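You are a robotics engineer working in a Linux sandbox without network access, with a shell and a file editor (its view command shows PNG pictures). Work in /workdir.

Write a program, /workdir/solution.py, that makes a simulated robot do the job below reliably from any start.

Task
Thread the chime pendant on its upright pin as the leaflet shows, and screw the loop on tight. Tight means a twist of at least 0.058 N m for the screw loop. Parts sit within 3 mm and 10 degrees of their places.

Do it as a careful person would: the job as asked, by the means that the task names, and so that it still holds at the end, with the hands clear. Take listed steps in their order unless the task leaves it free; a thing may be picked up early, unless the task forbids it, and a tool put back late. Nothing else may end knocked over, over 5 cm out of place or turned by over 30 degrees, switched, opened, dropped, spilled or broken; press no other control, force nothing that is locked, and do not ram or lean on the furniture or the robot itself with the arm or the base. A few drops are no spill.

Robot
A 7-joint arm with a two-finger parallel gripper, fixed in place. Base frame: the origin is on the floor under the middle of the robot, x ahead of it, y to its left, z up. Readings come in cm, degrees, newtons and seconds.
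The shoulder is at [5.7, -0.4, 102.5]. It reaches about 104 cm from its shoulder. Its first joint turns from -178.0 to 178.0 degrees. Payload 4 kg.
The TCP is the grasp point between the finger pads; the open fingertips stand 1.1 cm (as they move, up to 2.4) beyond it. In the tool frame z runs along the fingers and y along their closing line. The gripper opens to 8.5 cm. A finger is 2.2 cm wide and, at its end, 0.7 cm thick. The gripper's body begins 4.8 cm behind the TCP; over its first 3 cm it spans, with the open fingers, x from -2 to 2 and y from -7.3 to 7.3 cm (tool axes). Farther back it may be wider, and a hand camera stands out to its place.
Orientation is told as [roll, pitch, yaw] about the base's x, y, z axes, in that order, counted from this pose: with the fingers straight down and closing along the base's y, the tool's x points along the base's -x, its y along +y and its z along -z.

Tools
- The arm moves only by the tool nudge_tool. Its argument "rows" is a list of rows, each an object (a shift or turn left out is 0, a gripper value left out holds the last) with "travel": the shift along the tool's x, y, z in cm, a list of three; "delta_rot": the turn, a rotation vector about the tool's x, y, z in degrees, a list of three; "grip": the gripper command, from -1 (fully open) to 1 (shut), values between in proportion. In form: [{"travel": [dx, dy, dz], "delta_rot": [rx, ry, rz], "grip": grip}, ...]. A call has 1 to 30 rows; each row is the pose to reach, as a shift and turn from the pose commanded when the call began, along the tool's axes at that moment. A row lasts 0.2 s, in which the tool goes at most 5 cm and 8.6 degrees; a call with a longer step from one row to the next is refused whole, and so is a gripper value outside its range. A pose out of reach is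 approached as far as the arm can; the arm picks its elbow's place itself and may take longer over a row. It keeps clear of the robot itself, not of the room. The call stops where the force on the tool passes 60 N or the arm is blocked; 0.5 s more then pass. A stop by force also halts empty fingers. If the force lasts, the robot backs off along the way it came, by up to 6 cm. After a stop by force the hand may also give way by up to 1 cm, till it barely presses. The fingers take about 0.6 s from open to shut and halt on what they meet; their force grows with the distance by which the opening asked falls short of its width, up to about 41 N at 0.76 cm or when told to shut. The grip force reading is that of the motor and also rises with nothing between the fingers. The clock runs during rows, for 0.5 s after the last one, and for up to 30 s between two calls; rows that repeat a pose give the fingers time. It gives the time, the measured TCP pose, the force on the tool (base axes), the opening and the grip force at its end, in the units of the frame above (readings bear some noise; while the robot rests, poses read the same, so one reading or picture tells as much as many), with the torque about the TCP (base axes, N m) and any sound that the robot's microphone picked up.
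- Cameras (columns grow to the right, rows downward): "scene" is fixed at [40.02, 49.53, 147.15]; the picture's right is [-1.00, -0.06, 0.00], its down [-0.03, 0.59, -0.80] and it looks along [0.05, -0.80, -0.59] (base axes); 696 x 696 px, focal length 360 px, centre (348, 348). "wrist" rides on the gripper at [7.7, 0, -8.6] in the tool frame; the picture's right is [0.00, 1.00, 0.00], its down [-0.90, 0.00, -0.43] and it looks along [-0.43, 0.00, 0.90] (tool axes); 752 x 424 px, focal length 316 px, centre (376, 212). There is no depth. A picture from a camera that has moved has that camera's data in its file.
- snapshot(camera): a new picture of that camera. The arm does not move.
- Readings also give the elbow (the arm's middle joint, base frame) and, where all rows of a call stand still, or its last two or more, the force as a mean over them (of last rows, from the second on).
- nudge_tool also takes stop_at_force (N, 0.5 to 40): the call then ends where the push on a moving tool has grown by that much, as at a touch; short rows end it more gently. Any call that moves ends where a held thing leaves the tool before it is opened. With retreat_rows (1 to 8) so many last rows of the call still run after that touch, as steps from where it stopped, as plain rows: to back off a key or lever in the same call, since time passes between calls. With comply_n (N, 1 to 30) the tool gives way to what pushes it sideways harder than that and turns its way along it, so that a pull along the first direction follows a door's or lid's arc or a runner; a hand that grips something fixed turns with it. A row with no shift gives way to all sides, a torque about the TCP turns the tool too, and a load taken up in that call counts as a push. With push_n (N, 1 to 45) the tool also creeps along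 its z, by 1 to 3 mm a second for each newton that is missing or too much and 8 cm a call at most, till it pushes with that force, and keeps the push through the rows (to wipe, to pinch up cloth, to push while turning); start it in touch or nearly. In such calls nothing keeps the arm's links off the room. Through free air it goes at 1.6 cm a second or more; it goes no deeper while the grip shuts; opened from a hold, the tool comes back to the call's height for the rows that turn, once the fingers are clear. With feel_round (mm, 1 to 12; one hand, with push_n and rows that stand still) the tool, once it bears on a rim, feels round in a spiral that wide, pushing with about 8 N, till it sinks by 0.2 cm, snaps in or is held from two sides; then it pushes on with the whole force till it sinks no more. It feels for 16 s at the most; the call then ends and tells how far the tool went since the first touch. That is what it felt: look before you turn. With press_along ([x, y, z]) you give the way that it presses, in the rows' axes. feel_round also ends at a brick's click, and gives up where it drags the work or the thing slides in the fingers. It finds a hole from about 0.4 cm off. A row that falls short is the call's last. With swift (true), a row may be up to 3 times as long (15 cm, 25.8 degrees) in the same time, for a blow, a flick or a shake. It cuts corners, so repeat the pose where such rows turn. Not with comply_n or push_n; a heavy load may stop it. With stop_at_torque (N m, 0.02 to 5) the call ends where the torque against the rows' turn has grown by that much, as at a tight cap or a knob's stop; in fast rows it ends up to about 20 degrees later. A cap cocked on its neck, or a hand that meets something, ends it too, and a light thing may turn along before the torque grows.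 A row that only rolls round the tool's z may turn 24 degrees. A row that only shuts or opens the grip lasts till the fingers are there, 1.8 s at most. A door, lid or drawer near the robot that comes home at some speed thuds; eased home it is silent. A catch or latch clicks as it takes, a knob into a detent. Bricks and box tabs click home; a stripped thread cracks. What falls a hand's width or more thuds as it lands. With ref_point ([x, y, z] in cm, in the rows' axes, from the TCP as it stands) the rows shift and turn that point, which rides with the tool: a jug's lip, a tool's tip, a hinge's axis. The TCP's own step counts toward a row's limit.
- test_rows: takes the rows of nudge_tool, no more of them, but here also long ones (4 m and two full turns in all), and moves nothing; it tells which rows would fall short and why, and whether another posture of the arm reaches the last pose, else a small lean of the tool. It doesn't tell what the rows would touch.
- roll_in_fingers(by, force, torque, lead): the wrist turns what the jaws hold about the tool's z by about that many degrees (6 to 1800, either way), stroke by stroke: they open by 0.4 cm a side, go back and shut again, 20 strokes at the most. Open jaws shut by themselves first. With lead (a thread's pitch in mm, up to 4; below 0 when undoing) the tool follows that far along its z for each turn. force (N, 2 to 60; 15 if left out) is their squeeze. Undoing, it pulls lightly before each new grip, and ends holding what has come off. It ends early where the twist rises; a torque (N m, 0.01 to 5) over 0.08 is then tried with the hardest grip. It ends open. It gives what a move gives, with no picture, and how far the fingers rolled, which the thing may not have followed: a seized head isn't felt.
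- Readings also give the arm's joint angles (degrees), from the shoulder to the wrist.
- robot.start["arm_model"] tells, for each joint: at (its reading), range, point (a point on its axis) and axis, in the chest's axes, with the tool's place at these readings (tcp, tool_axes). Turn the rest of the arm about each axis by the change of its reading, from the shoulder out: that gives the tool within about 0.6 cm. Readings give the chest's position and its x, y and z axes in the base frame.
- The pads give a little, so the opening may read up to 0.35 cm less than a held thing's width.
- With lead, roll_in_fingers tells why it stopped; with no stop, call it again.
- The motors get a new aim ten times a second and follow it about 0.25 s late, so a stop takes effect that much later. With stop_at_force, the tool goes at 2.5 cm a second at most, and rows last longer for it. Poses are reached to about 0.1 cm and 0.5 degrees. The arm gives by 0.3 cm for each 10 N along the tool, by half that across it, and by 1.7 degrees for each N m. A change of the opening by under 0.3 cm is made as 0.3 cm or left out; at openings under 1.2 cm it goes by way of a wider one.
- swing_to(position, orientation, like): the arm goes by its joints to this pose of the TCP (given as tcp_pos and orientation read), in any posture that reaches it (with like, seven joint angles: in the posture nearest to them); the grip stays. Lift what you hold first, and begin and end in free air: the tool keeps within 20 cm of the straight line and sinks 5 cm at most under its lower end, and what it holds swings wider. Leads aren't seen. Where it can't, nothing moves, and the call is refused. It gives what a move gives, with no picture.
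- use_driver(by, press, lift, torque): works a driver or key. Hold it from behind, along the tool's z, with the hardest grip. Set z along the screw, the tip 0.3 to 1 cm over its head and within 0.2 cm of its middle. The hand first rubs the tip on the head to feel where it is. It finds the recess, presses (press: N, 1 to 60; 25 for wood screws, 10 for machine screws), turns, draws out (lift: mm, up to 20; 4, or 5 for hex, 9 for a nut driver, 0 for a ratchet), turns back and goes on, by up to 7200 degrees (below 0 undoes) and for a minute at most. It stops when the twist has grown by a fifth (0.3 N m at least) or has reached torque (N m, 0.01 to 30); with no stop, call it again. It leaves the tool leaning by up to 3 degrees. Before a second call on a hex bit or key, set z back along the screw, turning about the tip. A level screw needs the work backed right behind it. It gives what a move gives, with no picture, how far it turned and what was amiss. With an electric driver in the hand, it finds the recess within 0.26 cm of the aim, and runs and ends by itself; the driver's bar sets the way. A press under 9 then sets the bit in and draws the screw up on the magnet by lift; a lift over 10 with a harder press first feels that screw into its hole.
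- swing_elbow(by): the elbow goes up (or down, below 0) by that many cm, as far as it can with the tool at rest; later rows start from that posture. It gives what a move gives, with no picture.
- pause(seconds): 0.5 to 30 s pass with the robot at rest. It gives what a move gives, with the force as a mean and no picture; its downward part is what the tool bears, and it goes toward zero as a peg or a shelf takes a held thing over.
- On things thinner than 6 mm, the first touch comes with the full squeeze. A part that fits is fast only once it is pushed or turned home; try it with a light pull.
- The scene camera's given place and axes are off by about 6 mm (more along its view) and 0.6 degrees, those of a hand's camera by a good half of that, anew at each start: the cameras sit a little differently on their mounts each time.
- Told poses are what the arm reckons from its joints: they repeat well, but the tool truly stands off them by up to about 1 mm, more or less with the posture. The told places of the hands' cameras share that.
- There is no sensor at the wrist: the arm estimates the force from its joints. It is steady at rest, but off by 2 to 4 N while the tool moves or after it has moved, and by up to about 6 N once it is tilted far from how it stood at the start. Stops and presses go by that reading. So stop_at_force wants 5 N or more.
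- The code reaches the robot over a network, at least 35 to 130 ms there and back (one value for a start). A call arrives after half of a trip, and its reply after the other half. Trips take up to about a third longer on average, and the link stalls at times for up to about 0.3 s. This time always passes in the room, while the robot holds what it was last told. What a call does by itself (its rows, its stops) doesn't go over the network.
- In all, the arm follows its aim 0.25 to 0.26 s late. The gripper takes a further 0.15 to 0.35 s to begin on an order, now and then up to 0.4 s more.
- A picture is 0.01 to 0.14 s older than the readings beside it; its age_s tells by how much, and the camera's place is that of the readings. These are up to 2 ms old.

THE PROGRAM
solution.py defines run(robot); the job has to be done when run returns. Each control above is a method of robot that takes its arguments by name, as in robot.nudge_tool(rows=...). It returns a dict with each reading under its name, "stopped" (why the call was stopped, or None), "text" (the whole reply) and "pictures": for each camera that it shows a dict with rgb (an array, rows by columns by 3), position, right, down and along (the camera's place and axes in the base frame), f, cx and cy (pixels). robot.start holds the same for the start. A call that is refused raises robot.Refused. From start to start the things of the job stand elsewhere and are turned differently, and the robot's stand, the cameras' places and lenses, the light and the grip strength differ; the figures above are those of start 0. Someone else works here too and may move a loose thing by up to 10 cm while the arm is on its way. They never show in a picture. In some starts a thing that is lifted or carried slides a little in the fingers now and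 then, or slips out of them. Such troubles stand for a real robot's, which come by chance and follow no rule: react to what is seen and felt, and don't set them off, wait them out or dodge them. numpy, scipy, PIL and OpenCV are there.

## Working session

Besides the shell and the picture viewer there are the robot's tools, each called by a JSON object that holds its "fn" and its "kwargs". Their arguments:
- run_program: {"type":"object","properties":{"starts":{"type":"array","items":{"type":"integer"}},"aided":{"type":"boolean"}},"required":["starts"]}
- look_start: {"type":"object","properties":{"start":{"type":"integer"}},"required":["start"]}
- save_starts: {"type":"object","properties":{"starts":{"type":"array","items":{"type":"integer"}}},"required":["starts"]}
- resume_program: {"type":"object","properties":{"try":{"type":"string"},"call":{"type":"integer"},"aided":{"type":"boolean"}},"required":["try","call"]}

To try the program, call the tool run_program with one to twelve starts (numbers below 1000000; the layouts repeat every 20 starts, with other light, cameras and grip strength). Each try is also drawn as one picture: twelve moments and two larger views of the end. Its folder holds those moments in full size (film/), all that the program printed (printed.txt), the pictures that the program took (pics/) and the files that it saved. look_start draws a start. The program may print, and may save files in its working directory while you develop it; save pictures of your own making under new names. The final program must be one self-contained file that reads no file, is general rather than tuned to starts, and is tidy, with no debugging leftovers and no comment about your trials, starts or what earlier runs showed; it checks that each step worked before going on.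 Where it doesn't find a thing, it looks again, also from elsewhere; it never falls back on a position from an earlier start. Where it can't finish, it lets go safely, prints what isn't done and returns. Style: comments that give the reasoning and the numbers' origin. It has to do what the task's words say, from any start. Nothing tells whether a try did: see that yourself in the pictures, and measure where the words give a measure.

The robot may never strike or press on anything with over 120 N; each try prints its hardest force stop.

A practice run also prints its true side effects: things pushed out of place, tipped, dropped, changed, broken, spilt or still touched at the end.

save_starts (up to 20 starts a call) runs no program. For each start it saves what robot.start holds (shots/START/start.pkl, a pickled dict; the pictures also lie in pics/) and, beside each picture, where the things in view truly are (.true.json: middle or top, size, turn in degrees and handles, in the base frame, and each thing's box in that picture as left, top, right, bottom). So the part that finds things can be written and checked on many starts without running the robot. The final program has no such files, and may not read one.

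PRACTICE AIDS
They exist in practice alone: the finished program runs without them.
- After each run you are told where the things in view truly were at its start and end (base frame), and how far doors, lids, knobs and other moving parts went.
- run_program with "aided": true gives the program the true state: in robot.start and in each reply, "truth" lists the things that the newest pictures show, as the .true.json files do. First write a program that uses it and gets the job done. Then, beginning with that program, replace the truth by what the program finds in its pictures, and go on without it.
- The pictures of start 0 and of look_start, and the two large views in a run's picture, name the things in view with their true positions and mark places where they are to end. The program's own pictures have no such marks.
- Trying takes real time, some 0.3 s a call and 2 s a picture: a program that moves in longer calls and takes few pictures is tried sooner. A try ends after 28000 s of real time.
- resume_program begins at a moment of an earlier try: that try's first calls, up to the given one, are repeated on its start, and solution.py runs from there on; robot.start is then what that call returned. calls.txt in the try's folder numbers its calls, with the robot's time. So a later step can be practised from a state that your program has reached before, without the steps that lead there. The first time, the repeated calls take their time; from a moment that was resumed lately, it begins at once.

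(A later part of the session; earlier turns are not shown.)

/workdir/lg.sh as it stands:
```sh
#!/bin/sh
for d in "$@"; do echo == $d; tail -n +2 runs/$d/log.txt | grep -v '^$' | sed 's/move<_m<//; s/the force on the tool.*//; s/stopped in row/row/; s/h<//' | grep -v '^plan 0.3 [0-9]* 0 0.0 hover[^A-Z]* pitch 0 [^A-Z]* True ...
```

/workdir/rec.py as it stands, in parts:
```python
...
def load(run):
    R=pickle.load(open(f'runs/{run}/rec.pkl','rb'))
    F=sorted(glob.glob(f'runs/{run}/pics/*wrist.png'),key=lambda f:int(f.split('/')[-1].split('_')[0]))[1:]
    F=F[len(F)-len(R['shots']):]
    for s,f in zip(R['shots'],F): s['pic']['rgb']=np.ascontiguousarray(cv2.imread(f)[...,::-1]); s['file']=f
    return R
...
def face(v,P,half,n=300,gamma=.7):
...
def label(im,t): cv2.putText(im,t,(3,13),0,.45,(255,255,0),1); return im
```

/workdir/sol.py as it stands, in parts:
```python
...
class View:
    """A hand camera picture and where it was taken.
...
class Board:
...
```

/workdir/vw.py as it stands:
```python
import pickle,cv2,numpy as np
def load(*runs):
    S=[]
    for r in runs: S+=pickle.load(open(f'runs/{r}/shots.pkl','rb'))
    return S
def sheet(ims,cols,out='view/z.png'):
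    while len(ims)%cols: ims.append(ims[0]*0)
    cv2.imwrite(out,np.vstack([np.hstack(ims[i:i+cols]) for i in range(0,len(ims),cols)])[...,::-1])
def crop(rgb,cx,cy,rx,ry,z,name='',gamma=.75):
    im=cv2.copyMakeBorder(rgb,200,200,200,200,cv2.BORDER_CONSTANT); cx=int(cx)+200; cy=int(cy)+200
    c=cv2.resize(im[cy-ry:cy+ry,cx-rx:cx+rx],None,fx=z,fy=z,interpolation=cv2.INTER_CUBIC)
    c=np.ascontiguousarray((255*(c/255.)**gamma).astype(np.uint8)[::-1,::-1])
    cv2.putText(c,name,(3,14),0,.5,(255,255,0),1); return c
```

```bash
cd /workdir; ./lg.sh 033_start52 | grep -v short | grep -B4 -A6 "61.5" | cut -c1-220 | head -40; cat > u31.py <<'E'
from rec import *
from sol import *
R=load('033_start52'); board=Board(*R['board']); ims=[]
for s in R['shots']:
    if 561<=s['call']<570:
        v=View(s['pic'],R['mount'],R['drift'],board.balance)
        im,to=face(v,np.array([61.54,13.53,91.44]),2.5,220); ims.append(label(im,str(s['call'])))
sheet(ims,len(ims))
E
python u31.py
```

```text
seat [ 0.    0.   -1.23] 0 0.59 False
found fluted spacer [58.46 13.58 91.89] 49 [-0.05  0.76  0.65] 0.96
plan -0.12 330 -40 0.75 0.03 hover luted spacer [-0.48 -0.04] 0.9 
MISHAP 504 it is not where it was
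found fluted spacer [61.54 13.52 91.44] 0 [0. 0. 1.] 0.96
found fluted spacer [61.57 13.52 91.44] 0 [0. 0. 1.] 0.96
plan 0.24 347 0 0.75 0.08 hover luted spacer [ 0.06 -0.05] 0.93 
MISHAP 590 the fingers did not close on its width
found fluted spacer [58.4  13.3  92.59] 48 [0.02 0.74 0.67] 0.88
found fluted spacer [61.58 13.52 91.44] 0 [0. 0. 1.] 0.93
plan 0.25 347 0 0.75 0.08 hover luted spacer [ 0.06 -0.06] 0.94 
MISHAP 663 the fingers did not close on its width
found fluted spacer [58.42 13.58 91.89] 48 [0.02 0.74 0.67] 0.91
plan -0.1 330 -40 0.75 0.03 hover luted spacer [-0.44 -0.03] 0.9 
MISHAP 731 it is not where it was
found fluted spacer [58.46 13.56 91.89] 49 [-0.06  0.75  0.66] 0.96
```

View /workdir/view/z.png

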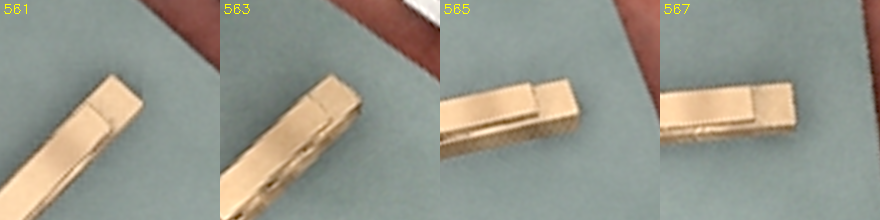

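{"fn": "run_program", "kwargs": {"starts": [120,121,122,123,124,125,126,127,128,129]}}

```text
start 120: the program ran to its end; ended at 728 s after 396 calls; force stops 0; side effects: none; picture: runs/047_start120/film.png
truly, at the start (base frame, cm): carnelian bead middle [50.0, 3.0, 92.3], turned -90.0 degrees; fluted spacer middle [50.0, -13.0, 92.1], turned -90.0 degrees; pierced dome middle [59.5, 5.0, 92.6], turned -90.0 degrees; chime ball middle [50.0, 13.5, 92.6], turned -90.0 degrees; gilt band middle [59.5, 13.5, 92.3], turned -90.0 degrees; pierced dome middle [59.5, -15.0, 92.6], turned -90.0 degrees; fluted spacer middle [50.0, -18.2, 92.1], turned -90.0 degrees; turquoise bead middle [55.9, -23.5, 92.4], turned -90.0 degrees; lapis bead middle [50.0, 8.2, 92.3], turned -90.0 degrees; fluted spacer middle [50.0, -23.5, 92.1], turned -90.0 degrees; carnelian bead middle [61.7, -23.5, 92.3], turned -90.0 degrees; screw loop middle [49.3, -5.0, 93.0], turned -90.0 degrees; pendant pin middle [55.5, -5.0, 96.8], turned -90.0 degrees; bead board middle [55.5, -5.0, 91.4], turned -90.0 degrees
truly, at the end (base frame, cm): fluted spacer middle [55.5, -5.0, 100.4], turned -25.0 degrees; pierced dome middle [55.5, -5.1, 95.3], turned -30.0 degrees; chime ball middle [55.5, -5.0, 95.7], turned -39.0 degrees; gilt band middle [55.5, -5.1, 96.2], turned -40.0 degrees; pierced dome middle [55.5, -5.1, 97.0], turned -11.0 degrees; fluted spacer middle [55.5, -5.0, 94.3], turned 0.0 degrees; turquoise bead middle [55.5, -5.1, 98.8], turned -5.0 degrees; lapis bead middle [55.5, -5.1, 99.7], turned -47.0 degrees; fluted spacer middle [55.5, -5.0, 98.0], turned 0.0 degrees; carnelian bead middle [55.5, -5.1, 101.1], turned -17.0 degrees; screw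 loop middle [55.5, -5.0, 102.7], turned 96.0 degrees; bead board middle [55.5, -5.0, 91.4], turned -90.0 degrees; pendant leaflet middle [75.3, -3.1, 102.0], turned -89.0 degrees; binding wire spool middle [76.0, -27.5, 92.5], turned -90.0 degrees; medium doming die middle [76.0, 22.0, 92.6], turned -90.0 degrees; silver ring middle [74.3, -36.3, 90.6], turned -90.0 degrees
The pendant is threaded and its loop is tight.

start 121: the program ran to its end; ended at 731 s after 414 calls; force stops 0; side effects: none; picture: runs/047_start121/film.png
truly, at the start (base frame, cm): carnelian bead middle [50.0, 8.0, 92.3], turned -90.0 degrees; fluted spacer middle [50.0, -8.0, 92.1], turned -90.0 degrees; pierced dome middle [59.5, 10.0, 92.6], turned -90.0 degrees; chime ball middle [50.0, 18.5, 92.6], turned -90.0 degrees; gilt band middle [59.5, 18.5, 92.3], turned -90.0 degrees; pierced dome middle [59.5, -10.0, 92.6], turned -90.0 degrees; fluted spacer middle [50.0, -13.2, 92.1], turned -90.0 degrees; turquoise bead middle [55.9, -18.5, 92.4], turned -90.0 degrees; lapis bead middle [50.0, 13.2, 92.3], turned -90.0 degrees; fluted spacer middle [50.0, -18.5, 92.1], turned -90.0 degrees; carnelian bead middle [61.7, -18.5, 92.3], turned -90.0 degrees; screw loop middle [49.3, 0.0, 93.0], turned -90.0 degrees; pendant pin middle [55.5, 0.0, 96.8], turned -90.0 degrees; bead board middle [55.5, 0.0, 91.4], turned -90.0 degrees; pendant leaflet middle [74.5, 0.8, 102.0], turned -90.0 degrees
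truly, at the end (base frame, cm): fluted spacer middle [55.5, 0.0, 100.4], turned -29.0 degrees; pierced dome middle [55.6, 0.0, 95.3], turned -33.0 degrees; chime ball middle [55.5, 0.0, 95.7], turned -43.0 degrees; gilt band middle [55.6, 0.0, 96.2], turned -41.0 degrees; pierced dome middle [55.6, 0.0, 97.0], turned -10.0 degrees; fluted spacer middle [55.5, 0.0, 98.0], turned -9.0 degrees; turquoise bead middle [55.5, 0.0, 98.8], turned -9.0 degrees; lapis bead middle [55.5, 0.0, 99.7], turned -47.0 degrees; fluted spacer middle [55.5, 0.0, 94.3], turned 5.0 degrees; carnelian bead middle [55.6, 0.0, 101.1], turned -25.0 degrees; screw loop middle [55.5, 0.0, 102.7], turned 107.0 degrees; bead board middle [55.5, 0.0, 91.4], turned -90.0 degrees; pendant leaflet middle [74.5, 0.8, 102.0], turned -90.0 degrees; binding wire spool middle [76.0, -22.5, 92.5], turned -90.0 degrees; medium doming die middle [76.0, 27.0, 92.6], turned -90.0 degrees; hand file middle [83.0, -32.5, 91.1], turned -86.0 degrees
truly, parts that move: spark button slides from 0 (shut) to 5 (open) mm: -0 at the start, -0 to -0 on the way, -0 at the end
The pendant is threaded and its loop is tight.

start 122: the program ran to its end; ended at 715 s after 400 calls; force stops 0; side effects: none; picture: runs/047_start122/film.png
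truly, at the start (base frame, cm): carnelian bead middle [55.0, 8.0, 92.3], turned -90.0 degrees; fluted spacer middle [55.0, -8.0, 92.1], turned -90.0 degrees; pierced dome middle [64.5, 10.0, 92.6], turned -90.0 degrees; chime ball middle [55.0, 18.5, 92.6], turned -90.0 degrees; gilt band middle [64.5, 18.5, 92.3], turned -90.0 degrees; pierced dome middle [64.5, -10.0, 92.6], turned -90.0 degrees; fluted spacer middle [55.0, -13.2, 92.1], turned -90.0 degrees; turquoise bead middle [60.9, -18.5, 92.4], turned -90.0 degrees; lapis bead middle [55.0, 13.2, 92.3], turned -90.0 degrees; fluted spacer middle [55.0, -18.5, 92.1], turned -90.0 degrees; carnelian bead middle [66.7, -18.5, 92.3], turned -90.0 degrees
truly, at the end (base frame, cm): carnelian bead middle [60.5, 0.0, 93.6], turned -37.0 degrees; fluted spacer middle [60.5, 0.0, 94.3], turned -9.0 degrees; pierced dome middle [60.4, 0.0, 95.3], turned -30.0 degrees; chime ball middle [60.6, 0.0, 95.7], turned -37.0 degrees; gilt band middle [60.5, 0.0, 96.2], turned -39.0 degrees; pierced dome middle [60.5, 0.0, 97.0], turned -11.0 degrees; fluted spacer middle [60.5, 0.0, 98.0], turned -9.0 degrees; turquoise bead middle [60.5, 0.0, 98.8], turned -6.0 degrees; lapis bead middle [60.5, 0.0, 99.7], turned -42.0 degrees; fluted spacer middle [60.5, 0.0, 100.4], turned -10.0 degrees; carnelian bead middle [60.5, 0.0, 101.1], turned -20.0 degrees; screw loop middle [60.5, 0.0, 102.7], turned 117.0 degrees; bead board middle [60.5, 0.0, 91.4], turned -90.0 degrees; pendant leaflet middle [79.5, 1.4, 102.0], turned -90.0 degrees; medium doming die middle [81.0, 27.0, 92.6], turned -90.0 degrees; hand file middle [88.0, -32.5, 91.1], turned -86.0 degrees
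truly, parts that move: sweeps drawer slides from 0 (shut) to 260 (open) mm: 0 at the start, 0 to 0 on the way, 0 at the end
The pendant is threaded and its loop is tight.

start 123: the program ran to its end; ended at 837 s after 461 calls; force stops 0; side effects: none; picture: runs/047_start123/film.png
truly, at the start (base frame, cm): carnelian bead middle [60.0, 13.0, 92.3], turned -90.0 degrees; fluted spacer middle [60.0, -3.0, 92.1], turned -90.0 degrees; pierced dome middle [69.5, 15.0, 92.6], turned -90.0 degrees; chime ball middle [60.0, 23.5, 92.6], turned -90.0 degrees; gilt band middle [69.5, 23.5, 92.3], turned -90.0 degrees; pierced dome middle [69.5, -5.0, 92.6], turned -90.0 degrees; fluted spacer middle [60.0, -8.2, 92.1], turned -90.0 degrees; turquoise bead middle [65.9, -13.5, 92.4], turned -90.0 degrees; lapis bead middle [60.0, 18.2, 92.3], turned -90.0 degrees; fluted spacer middle [60.0, -13.5, 92.1], turned -90.0 degrees; carnelian bead middle [71.7, -13.5, 92.3], turned -90.0 degrees
truly, at the end (base frame, cm): fluted spacer middle [65.5, 5.0, 100.4], turned -20.0 degrees; pierced dome middle [65.5, 5.0, 95.3], turned -31.0 degrees; chime ball middle [65.5, 5.0, 95.7], turned -37.0 degrees; gilt band middle [65.5, 5.0, 96.2], turned -85.0 degrees; pierced dome middle [65.5, 5.0, 97.0], turned -13.0 degrees; fluted spacer middle [65.5, 5.0, 94.3], turned -6.0 degrees; turquoise bead middle [65.5, 5.0, 98.8], turned -10.0 degrees; lapis bead middle [65.5, 5.0, 99.7], turned -40.0 degrees; fluted spacer middle [65.5, 5.0, 98.0], turned -9.0 degrees; carnelian bead middle [65.5, 5.0, 101.1], turned -23.0 degrees; screw loop middle [65.5, 5.0, 102.7], turned 39.0 degrees; bead board middle [65.5, 5.0, 91.4], turned -90.0 degrees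; pendant leaflet middle [84.5, 5.8, 102.0], turned -90.0 degrees; binding wire spool middle [86.0, -17.5, 92.5], turned -90.0 degrees; medium doming die middle [86.0, 32.0, 92.6], turned -90.0 degrees; chain-nose pliers handle middle [103.6, 10.5, 90.4], turned to 0.0 degrees (shut 0.0, open 28.0)
truly, parts that move: chain-nose pliers handle turns from 0 (shut) to 28 (open) degrees: 0 at the start, 0 to 0 on the way, 0 at the end
Step 5, gilt band: it moved in the fingers.
Step 5, gilt band: it slipped out of the fingers.
The pendant is threaded and its loop is tight.

start 124: the program ran to its end; ended at 744 s after 416 calls; force stops 0; side effects: none; picture: runs/047_start124/film.png
truly, at the start (base frame, cm): carnelian bead middle [45.0, 13.0, 92.3], turned -90.0 degrees; fluted spacer middle [45.0, -3.0, 92.1], turned -90.0 degrees; pierced dome middle [54.5, 15.0, 92.6], turned -90.0 degrees; chime ball middle [45.0, 23.5, 92.6], turned -90.0 degrees; gilt band middle [54.5, 23.5, 92.3], turned -90.0 degrees; pierced dome middle [54.5, -5.0, 92.6], turned -90.0 degrees; fluted spacer middle [45.0, -8.2, 92.1], turned -90.0 degrees; turquoise bead middle [50.9, -13.5, 92.4], turned -90.0 degrees; lapis bead middle [45.0, 18.2, 92.3], turned -90.0 degrees; carnelian bead middle [56.7, -13.5, 92.3], turned -90.0 degrees; screw loop middle [44.3, 5.0, 93.0], turned -90.0 degrees; pendant pin middle [50.5, 5.0, 96.8], turned -90.0 degrees; bead board middle [50.5, 5.0, 91.4], turned -90.0 degrees; medium doming die middle [71.0, 32.0, 92.6], turned -90.0 degrees; pendant leaflet middle [69.5, 5.8, 102.0], turned -90.0 degrees
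truly, at the end (base frame, cm): carnelian bead middle [50.5, 5.0, 93.6], turned -27.0 degrees; fluted spacer middle [50.5, 5.1, 100.4], turned -23.0 degrees; pierced dome middle [50.5, 5.0, 95.3], turned -31.0 degrees; chime ball middle [50.5, 5.0, 95.7], turned -52.0 degrees; gilt band middle [50.5, 5.1, 96.2], turned -41.0 degrees; pierced dome middle [50.5, 5.1, 97.0], turned -12.0 degrees; fluted spacer middle [50.5, 5.0, 94.3], turned -3.0 degrees; turquoise bead middle [50.5, 5.0, 98.8], turned -7.0 degrees; lapis bead middle [50.5, 5.1, 99.7], turned -56.0 degrees; fluted spacer middle [50.5, 5.1, 98.0], turned 0.0 degrees; carnelian bead middle [50.5, 5.1, 101.1], turned -22.0 degrees; screw loop middle [50.5, 5.0, 102.7], turned 29.0 degrees; bead board middle [50.5, 5.0, 91.4], turned -90.0 degrees; pendant leaflet middle [69.5, 5.8, 102.0], turned -90.0 degrees; binding wire spool middle [71.0, -17.5, 92.5], turned -90.0 degrees; medium doming die middle [71.0, 32.0, 92.6], turned -90.0 degrees
truly, parts that move: spark button slides from 0 (shut) to 5 (open) mm: -0 at the start, -0 to -0 on the way, -0 at the end
The pendant is threaded and its loop is tight.

start 125: the program ran to its end; ended at 1773 s after 913 calls; force stops 0; side effects: none; picture: runs/047_start125/film.png
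truly, at the start (base frame, cm): carnelian bead middle [50.0, 13.0, 92.3], turned -90.0 degrees; fluted spacer middle [50.0, -3.0, 92.1], turned -90.0 degrees; pierced dome middle [59.5, 15.0, 92.6], turned -90.0 degrees; chime ball middle [50.0, 23.5, 92.6], turned -90.0 degrees; gilt band middle [59.5, 23.5, 92.3], turned -90.0 degrees; pierced dome middle [59.5, -5.0, 92.6], turned -90.0 degrees; fluted spacer middle [50.0, -8.2, 92.1], turned -90.0 degrees; turquoise bead middle [55.9, -13.5, 92.4], turned -90.0 degrees; lapis bead middle [50.0, 18.2, 92.3], turned -90.0 degrees; fluted spacer middle [50.0, -13.5, 92.1], turned -90.0 degrees; carnelian bead middle [61.7, -13.5, 92.3], turned -90.0 degrees; screw loop middle [49.3, 5.0, 93.0], turned -90.0 degrees; pendant pin middle [55.5, 5.0, 96.8], turned -90.0 degrees; bead board middle [55.5, 5.0, 91.4], turned -90.0 degrees; pendant leaflet middle [74.5, 5.8, 102.0], turned -90.0 degrees; medium doming die middle [76.0, 32.0, 92.6], turned -90.0 degrees
truly, at the end (base frame, cm): fluted spacer middle [55.6, 5.0, 98.0], turned 9.0 degrees; pierced dome middle [55.6, 5.0, 95.3], turned -22.0 degrees; chime ball middle [55.6, 5.0, 95.7], turned -22.0 degrees; gilt band middle [55.5, 4.9, 96.2], turned 104.0 degrees; pierced dome middle [55.5, 5.0, 97.0], turned -10.0 degrees; fluted spacer middle [55.6, 5.0, 100.4], turned 16.0 degrees; turquoise bead middle [55.6, 5.0, 98.8], turned 30.0 degrees; lapis bead middle [55.6, 5.0, 99.7], turned -15.0 degrees; fluted spacer middle [55.5, 5.0, 94.3], turned -4.0 degrees; carnelian bead middle [55.5, 5.0, 101.1], turned 56.0 degrees; screw loop middle [55.5, 5.0, 102.7], turned -79.0 degrees; bead board middle [55.5, 5.0, 91.4], turned -90.0 degrees; pendant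 leaflet middle [74.5, 5.8, 102.0], turned -90.0 degrees; binding wire spool middle [76.0, -17.5, 92.5], turned -90.0 degrees; medium doming die middle [76.0, 32.0, 92.6], turned -90.0 degrees; silver ring middle [74.3, -26.3, 90.6], turned -90.0 degrees
truly, parts that move: chain-nose pliers handle turns from 0 (shut) to 28 (open) degrees: 0 at the start, 0 to 0 on the way, 0 at the end
Step 3, pierced dome (cup): it moved in the fingers.
Step 5, gilt band: it moved in the fingers.
Step 8, turquoise bead: it moved in the fingers.
Step 12, screw loop: it moved in the fingers.
Step 12, screw loop: it slipped out of the fingers.
Step 12, screw loop: it moved in the fingers.
Step 12, screw loop: it moved in the fingers.
Step 12, screw loop: it is not where it was.
Step 12, screw loop: it is not where it was.
Step 12, screw loop: it has to be set down for a better grip.
Step 12, screw loop: the fingers closed on nothing.
Step 12, screw loop: it has to be set down for a better grip.
The pendant is threaded and its loop is tight.

start 126: the program ran to its end; ended at 700 s after 392 calls; force stops 0; side effects: none; picture: runs/047_start126/film.png
truly, at the start (base frame, cm): carnelian bead middle [50.0, 3.0, 92.3], turned -90.0 degrees; fluted spacer middle [50.0, -13.0, 92.1], turned -90.0 degrees; pierced dome middle [59.5, 5.0, 92.6], turned -90.0 degrees; chime ball middle [50.0, 13.5, 92.6], turned -90.0 degrees; gilt band middle [59.5, 13.5, 92.3], turned -90.0 degrees; pierced dome middle [59.5, -15.0, 92.6], turned -90.0 degrees; fluted spacer middle [50.0, -18.2, 92.1], turned -90.0 degrees; turquoise bead middle [55.9, -23.5, 92.4], turned -90.0 degrees; lapis bead middle [50.0, 8.2, 92.3], turned -90.0 degrees; fluted spacer middle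 [50.0, -23.5, 92.1], turned -90.0 degrees; carnelian bead middle [61.7, -23.5, 92.3], turned -90.0 degrees; screw loop middle [49.3, -5.0, 93.0], turned -90.0 degrees; pendant pin middle [55.5, -5.0, 96.8], turned -90.0 degrees; bead board middle [55.5, -5.0, 91.4], turned -90.0 degrees
truly, at the end (base frame, cm): carnelian bead middle [55.5, -5.1, 93.6], turned -33.0 degrees; fluted spacer middle [55.5, -5.0, 94.3], turned -10.0 degrees; pierced dome middle [55.6, -5.0, 95.3], turned -30.0 degrees; chime ball middle [55.5, -5.1, 95.7], turned -39.0 degrees; gilt band middle [55.6, -5.0, 96.2], turned -41.0 degrees; pierced dome middle [55.6, -5.0, 97.0], turned -13.0 degrees; fluted spacer middle [55.5, -5.0, 98.0], turned 0.0 degrees; turquoise bead middle [55.5, -5.0, 98.8], turned -2.0 degrees; lapis bead middle [55.5, -5.0, 99.7], turned -50.0 degrees; fluted spacer middle [55.5, -5.0, 100.4], turned 1.0 degrees; carnelian bead middle [55.5, -5.0, 101.1], turned -15.0 degrees; screw loop middle [55.5, -5.0, 102.7], turned 108.0 degrees; bead board middle [55.5, -5.0, 91.4], turned -90.0 degrees; pendant leaflet middle [74.5, -4.2, 102.0], turned -90.0 degrees; medium doming die middle [76.0, 22.0, 92.6], turned -90.0 degrees; chain-nose pliers handle middle [93.6, 0.5, 90.4], turned to 0.0 degrees (shut 0.0, open 28.0)
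truly, parts that move: chain-nose pliers handle turns from 0 (shut) to 28 (open) degrees: 0 at the start, 0 to 0 on the way, 0 at the end
The pendant is threaded and its loop is tight.

start 127: the program ran to its end; ended at 734 s after 399 calls; force stops 0; side effects: none; picture: runs/047_start127/film.png
truly, at the start (base frame, cm): carnelian bead middle [45.0, -2.0, 92.3], turned -90.0 degrees; fluted spacer middle [45.0, -18.0, 92.1], turned -90.0 degrees; pierced dome middle [54.5, 0.0, 92.6], turned -90.0 degrees; chime ball middle [45.0, 8.5, 92.6], turned -90.0 degrees; gilt band middle [54.5, 8.5, 92.3], turned -90.0 degrees; pierced dome middle [54.5, -20.0, 92.6], turned -90.0 degrees; fluted spacer middle [45.0, -23.2, 92.1], turned -90.0 degrees; turquoise bead middle [50.9, -28.5, 92.4], turned -90.0 degrees; lapis bead middle [45.0, 3.2, 92.3], turned -90.0 degrees; fluted spacer middle [45.0, -28.5, 92.1], turned -90.0 degrees; carnelian bead middle [56.7, -28.5, 92.3], turned -90.0 degrees; screw loop middle [44.3, -10.0, 93.0], turned -90.0 degrees; pendant pin middle [50.5, -10.0, 96.8], turned -90.0 degrees; bead board middle [50.5, -10.0, 91.4], turned -90.0 degrees; pendant leaflet middle [69.5, -9.2, 102.0], turned -90.0 degrees
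truly, at the end (base frame, cm): carnelian bead middle [50.5, -10.0, 93.6], turned -14.0 degrees; fluted spacer middle [50.5, -10.0, 94.3], turned -4.0 degrees; pierced dome middle [50.6, -10.0, 95.3], turned -34.0 degrees; chime ball middle [50.5, -10.0, 95.7], turned -45.0 degrees; gilt band middle [50.5, -10.0, 96.2], turned -43.0 degrees; pierced dome middle [50.5, -10.0, 97.0], turned -12.0 degrees; fluted spacer middle [50.5, -10.0, 100.4], turned -25.0 degrees; turquoise bead middle [50.5, -10.0, 98.8], turned -15.0 degrees; lapis bead middle [50.5, -10.0, 99.7], turned -56.0 degrees; fluted spacer middle [50.5, -10.0, 98.0], turned -6.0 degrees; carnelian bead middle [50.5, -10.0, 101.1], turned -31.0 degrees; screw loop middle [50.5, -10.0, 102.7], turned -38.0 degrees; bead board middle [50.5, -10.0, 91.4], turned -90.0 degrees; pendant leaflet middle [69.5, -9.2, 102.0], turned -90.0 degrees; binding wire spool middle [71.0, -32.5, 92.5], turned -90.0 degrees; medium doming die middle [71.0, 17.0, 92.6], turned -90.0 degrees
truly, parts that move: spark button slides from 0 (shut) to 5 (open) mm: -0 at the start, -0 to -0 on the way, -0 at the end; gas knob turns from 0 (shut) to 90 (open) degrees: 0 at the start, 0 to 0 on the way, 0 at the end; sweeps drawer slides from 0 (shut) to 260 (open) mm: 0 at the start, 0 to 0 on the way, 0 at the end
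The pendant is threaded and its loop is tight.

start 128: the program ran to its end; ended at 777 s after 428 calls; force stops 0; side effects: none; picture: runs/047_start128/film.png
truly, at the start (base frame, cm): carnelian bead middle [45.0, 3.0, 92.3], turned -90.0 degrees; fluted spacer middle [45.0, -13.0, 92.1], turned -90.0 degrees; pierced dome middle [54.5, 5.0, 92.6], turned -90.0 degrees; chime ball middle [45.0, 13.5, 92.6], turned -90.0 degrees; gilt band middle [54.5, 13.5, 92.3], turned -90.0 degrees; pierced dome middle [54.5, -15.0, 92.6], turned -90.0 degrees; fluted spacer middle [45.0, -18.2, 92.1], turned -90.0 degrees; turquoise bead middle [50.9, -23.5, 92.4], turned -90.0 degrees; lapis bead middle [45.0, 8.2, 92.3], turned -90.0 degrees; fluted spacer middle [45.0, -23.5, 92.1], turned -90.0 degrees; carnelian bead middle [56.7, -23.5, 92.3], turned -90.0 degrees; screw loop middle [44.3, -5.0, 93.0], turned -90.0 degrees; pendant pin middle [50.5, -5.0, 96.8], turned -90.0 degrees; bead board middle [50.5, -5.0, 91.4], turned -90.0 degrees; pendant leaflet middle [69.5, -4.2, 102.0], turned -90.0 degrees
truly, at the end (base frame, cm): fluted spacer middle [50.5, -5.0, 94.3], turned -13.0 degrees; pierced dome middle [50.6, -5.0, 95.3], turned -33.0 degrees; chime ball middle [50.4, -5.0, 95.7], turned -39.0 degrees; gilt band middle [50.5, -5.1, 96.2], turned -102.0 degrees; pierced dome middle [50.5, -5.1, 97.0], turned -12.0 degrees; fluted spacer middle [50.5, -5.0, 98.0], turned 1.0 degrees; turquoise bead middle [50.5, -5.0, 98.8], turned 0.0 degrees; lapis bead middle [50.5, -5.0, 99.7], turned -44.0 degrees; fluted spacer middle [50.5, -5.0, 100.4], turned -5.0 degrees; carnelian bead middle [50.5, -5.0, 101.1], turned -11.0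 degrees; screw loop middle [50.5, -5.0, 102.7], turned 127.0 degrees; bead board middle [50.5, -5.0, 91.4], turned -90.0 degrees; pendant leaflet middle [69.5, -4.2, 102.0], turned -90.0 degrees; binding wire spool middle [71.0, -27.5, 92.5], turned -90.0 degrees; medium doming die middle [71.0, 22.0, 92.6], turned -90.0 degrees; hand file middle [78.0, -37.5, 91.1], turned -86.0 degrees
truly, parts that move: spark button slides from 0 (shut) to 5 (open) mm: -0 at the start, -0 to -0 on the way, -0 at the end; gas knob turns from 0 (shut) to 90 (open) degrees: 0 at the start, 0 to 0 on the way, 0 at the end
Step 5, gilt band: it slipped out of the fingers.
The pendant is threaded and its loop is tight.

start 129: the program ran to its end; ended at 793 s after 446 calls; force stops 0; side effects: none; picture: runs/047_start129/film.png
truly, at the start (base frame, cm): fluted spacer middle [55.0, -18.0, 92.1], turned -90.0 degrees; pierced dome middle [64.5, 0.0, 92.6], turned -90.0 degrees; chime ball middle [55.0, 8.5, 92.6], turned -90.0 degrees; gilt band middle [64.5, 8.5, 92.3], turned -90.0 degrees; pierced dome middle [64.5, -20.0, 92.6], turned -90.0 degrees; fluted spacer middle [55.0, -23.2, 92.1], turned -90.0 degrees; turquoise bead middle [60.9, -28.5, 92.4], turned -90.0 degrees; lapis bead middle [55.0, 3.2, 92.3], turned -90.0 degrees; fluted spacer middle [55.0, -28.5, 92.1], turned -90.0 degrees; carnelian bead middle [66.7, -28.5, 92.3], turned -90.0 degrees; screw loop middle [54.3, -10.0, 93.0], turned -90.0 degrees
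truly, at the end (base frame, cm): carnelian bead middle [60.5, -10.0, 93.6], turned -22.0 degrees; fluted spacer middle [60.5, -10.0, 98.0], turned -15.0 degrees; pierced dome middle [60.5, -10.0, 95.3], turned -32.0 degrees; chime ball middle [60.5, -10.0, 95.7], turned -45.0 degrees; gilt band middle [60.4, -9.9, 96.2], turned -38.0 degrees; pierced dome middle [60.4, -10.0, 97.0], turned -14.0 degrees; fluted spacer middle [60.5, -9.9, 100.4], turned -19.0 degrees; turquoise bead middle [60.5, -10.0, 98.8], turned -10.0 degrees; lapis bead middle [60.5, -10.0, 99.7], turned -48.0 degrees; carnelian bead middle [60.5, -10.0, 101.1], turned -24.0 degrees; screw loop middle [60.5, -10.0, 102.7], turned -1.0 degrees; bead board middle [60.5, -10.0, 91.4], turned -90.0 degrees; pendant leaflet middle [79.5, -9.2, 102.0], turned -90.0 degrees; medium doming die middle [81.0, 17.0, 92.6], turned -90.0 degrees; parts dish middle [80.5, -43.0, 90.9], turned -90.0 degrees; blued steel bar middle [98.6, 0.9, 90.7], turned 89.0 degrees
The pendant is threaded and its loop is tight.
```

View /workdir/runs/047_start125/film.png

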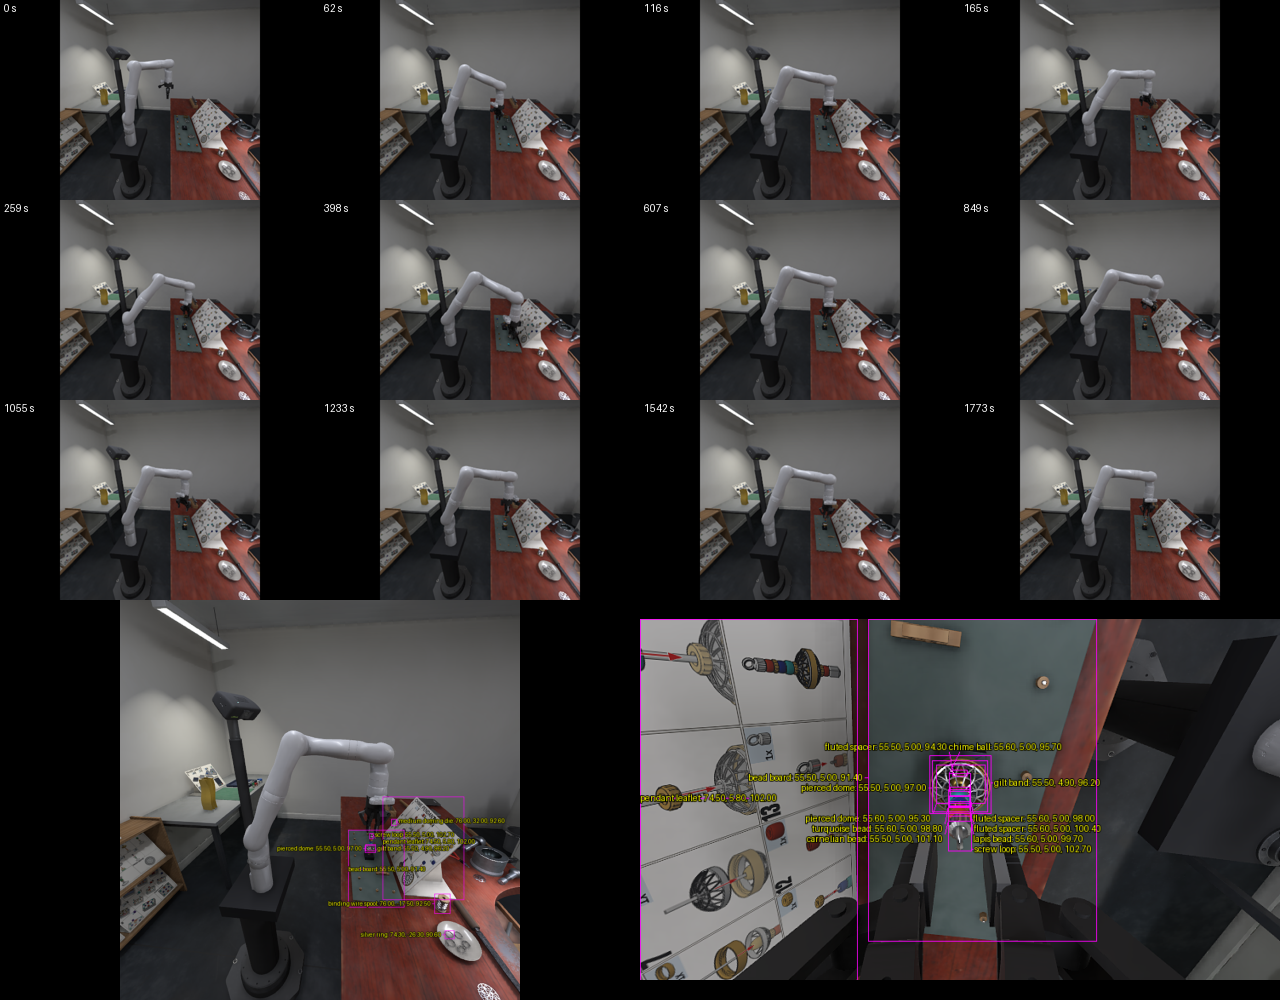

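```bash
cd /workdir; cp solution.py final_a.py; ls runs/047_start125; grep -n "roll_in\|swing_to" runs/047_start125/calls.txt | tr '\n' ';'; echo; ls runs/047_start125/pics | wc -l; ls runs/047_start125/pics | tail -8; grep -c pause runs/047_start12*/calls.txt; grep -c roll_in runs/047_start12*/calls.txt
```

```text
calls.txt
film
film.png
pics
printed.txt
solution.py
2:2 17.2 s swing_to;94:94 160.2 s swing_to;171:171 277.6 s swing_to;300:300 505.1 s swing_to;436:436 695.5 s swing_to;468:468 755.7 s swing_to;514:514 838.9 s swing_to;560:560 922.6 s swing_to;585:585 971.5 s swing_to;618:618 1050.7 s swing_to;654:654 1122.2 s swing_to;686:686 1193.2 s roll_in_fingers;688:688 1200.3 s roll_in_fingers;690:690 1204.2 s roll_in_fingers;692:692 1207.9 s roll_in_fingers;694:694 1211.8 s roll_in_fingers;696:696 1215.5 s roll_in_fingers;717:717 1251.2 s swing_to;780:780 1406.4 s swing_to;829:829 1541.6 s roll_in_fingers;831:831 1600.5 s roll_in_fingers;833:833 1659.3 s roll_in_fingers;835:835 1675.4 s roll_in_fingers;
462
876_wrist.json
876_wrist.png
899_wrist.json
899_wrist.png
901_wrist.json
901_wrist.png
903_wrist.json
903_wrist.png
runs/047_start120/calls.txt:48
runs/047_start121/calls.txt:56
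runs/047_start122/calls.txt:48
runs/047_start123/calls.txt:48
runs/047_start124/calls.txt:64
runs/047_start125/calls.txt:48
runs/047_start126/calls.txt:48
runs/047_start127/calls.txt:48
runs/047_start128/calls.txt:48
runs/047_start129/calls.txt:64
runs/047_start120/calls.txt:4
runs/047_start121/calls.txt:4
runs/047_start122/calls.txt:4
runs/047_start123/calls.txt:4
runs/047_start124/calls.txt:4
runs/047_start125/calls.txt:10
runs/047_start126/calls.txt:4
runs/047_start127/calls.txt:4
runs/047_start128/calls.txt:4
runs/047_start129/calls.txt:4
```

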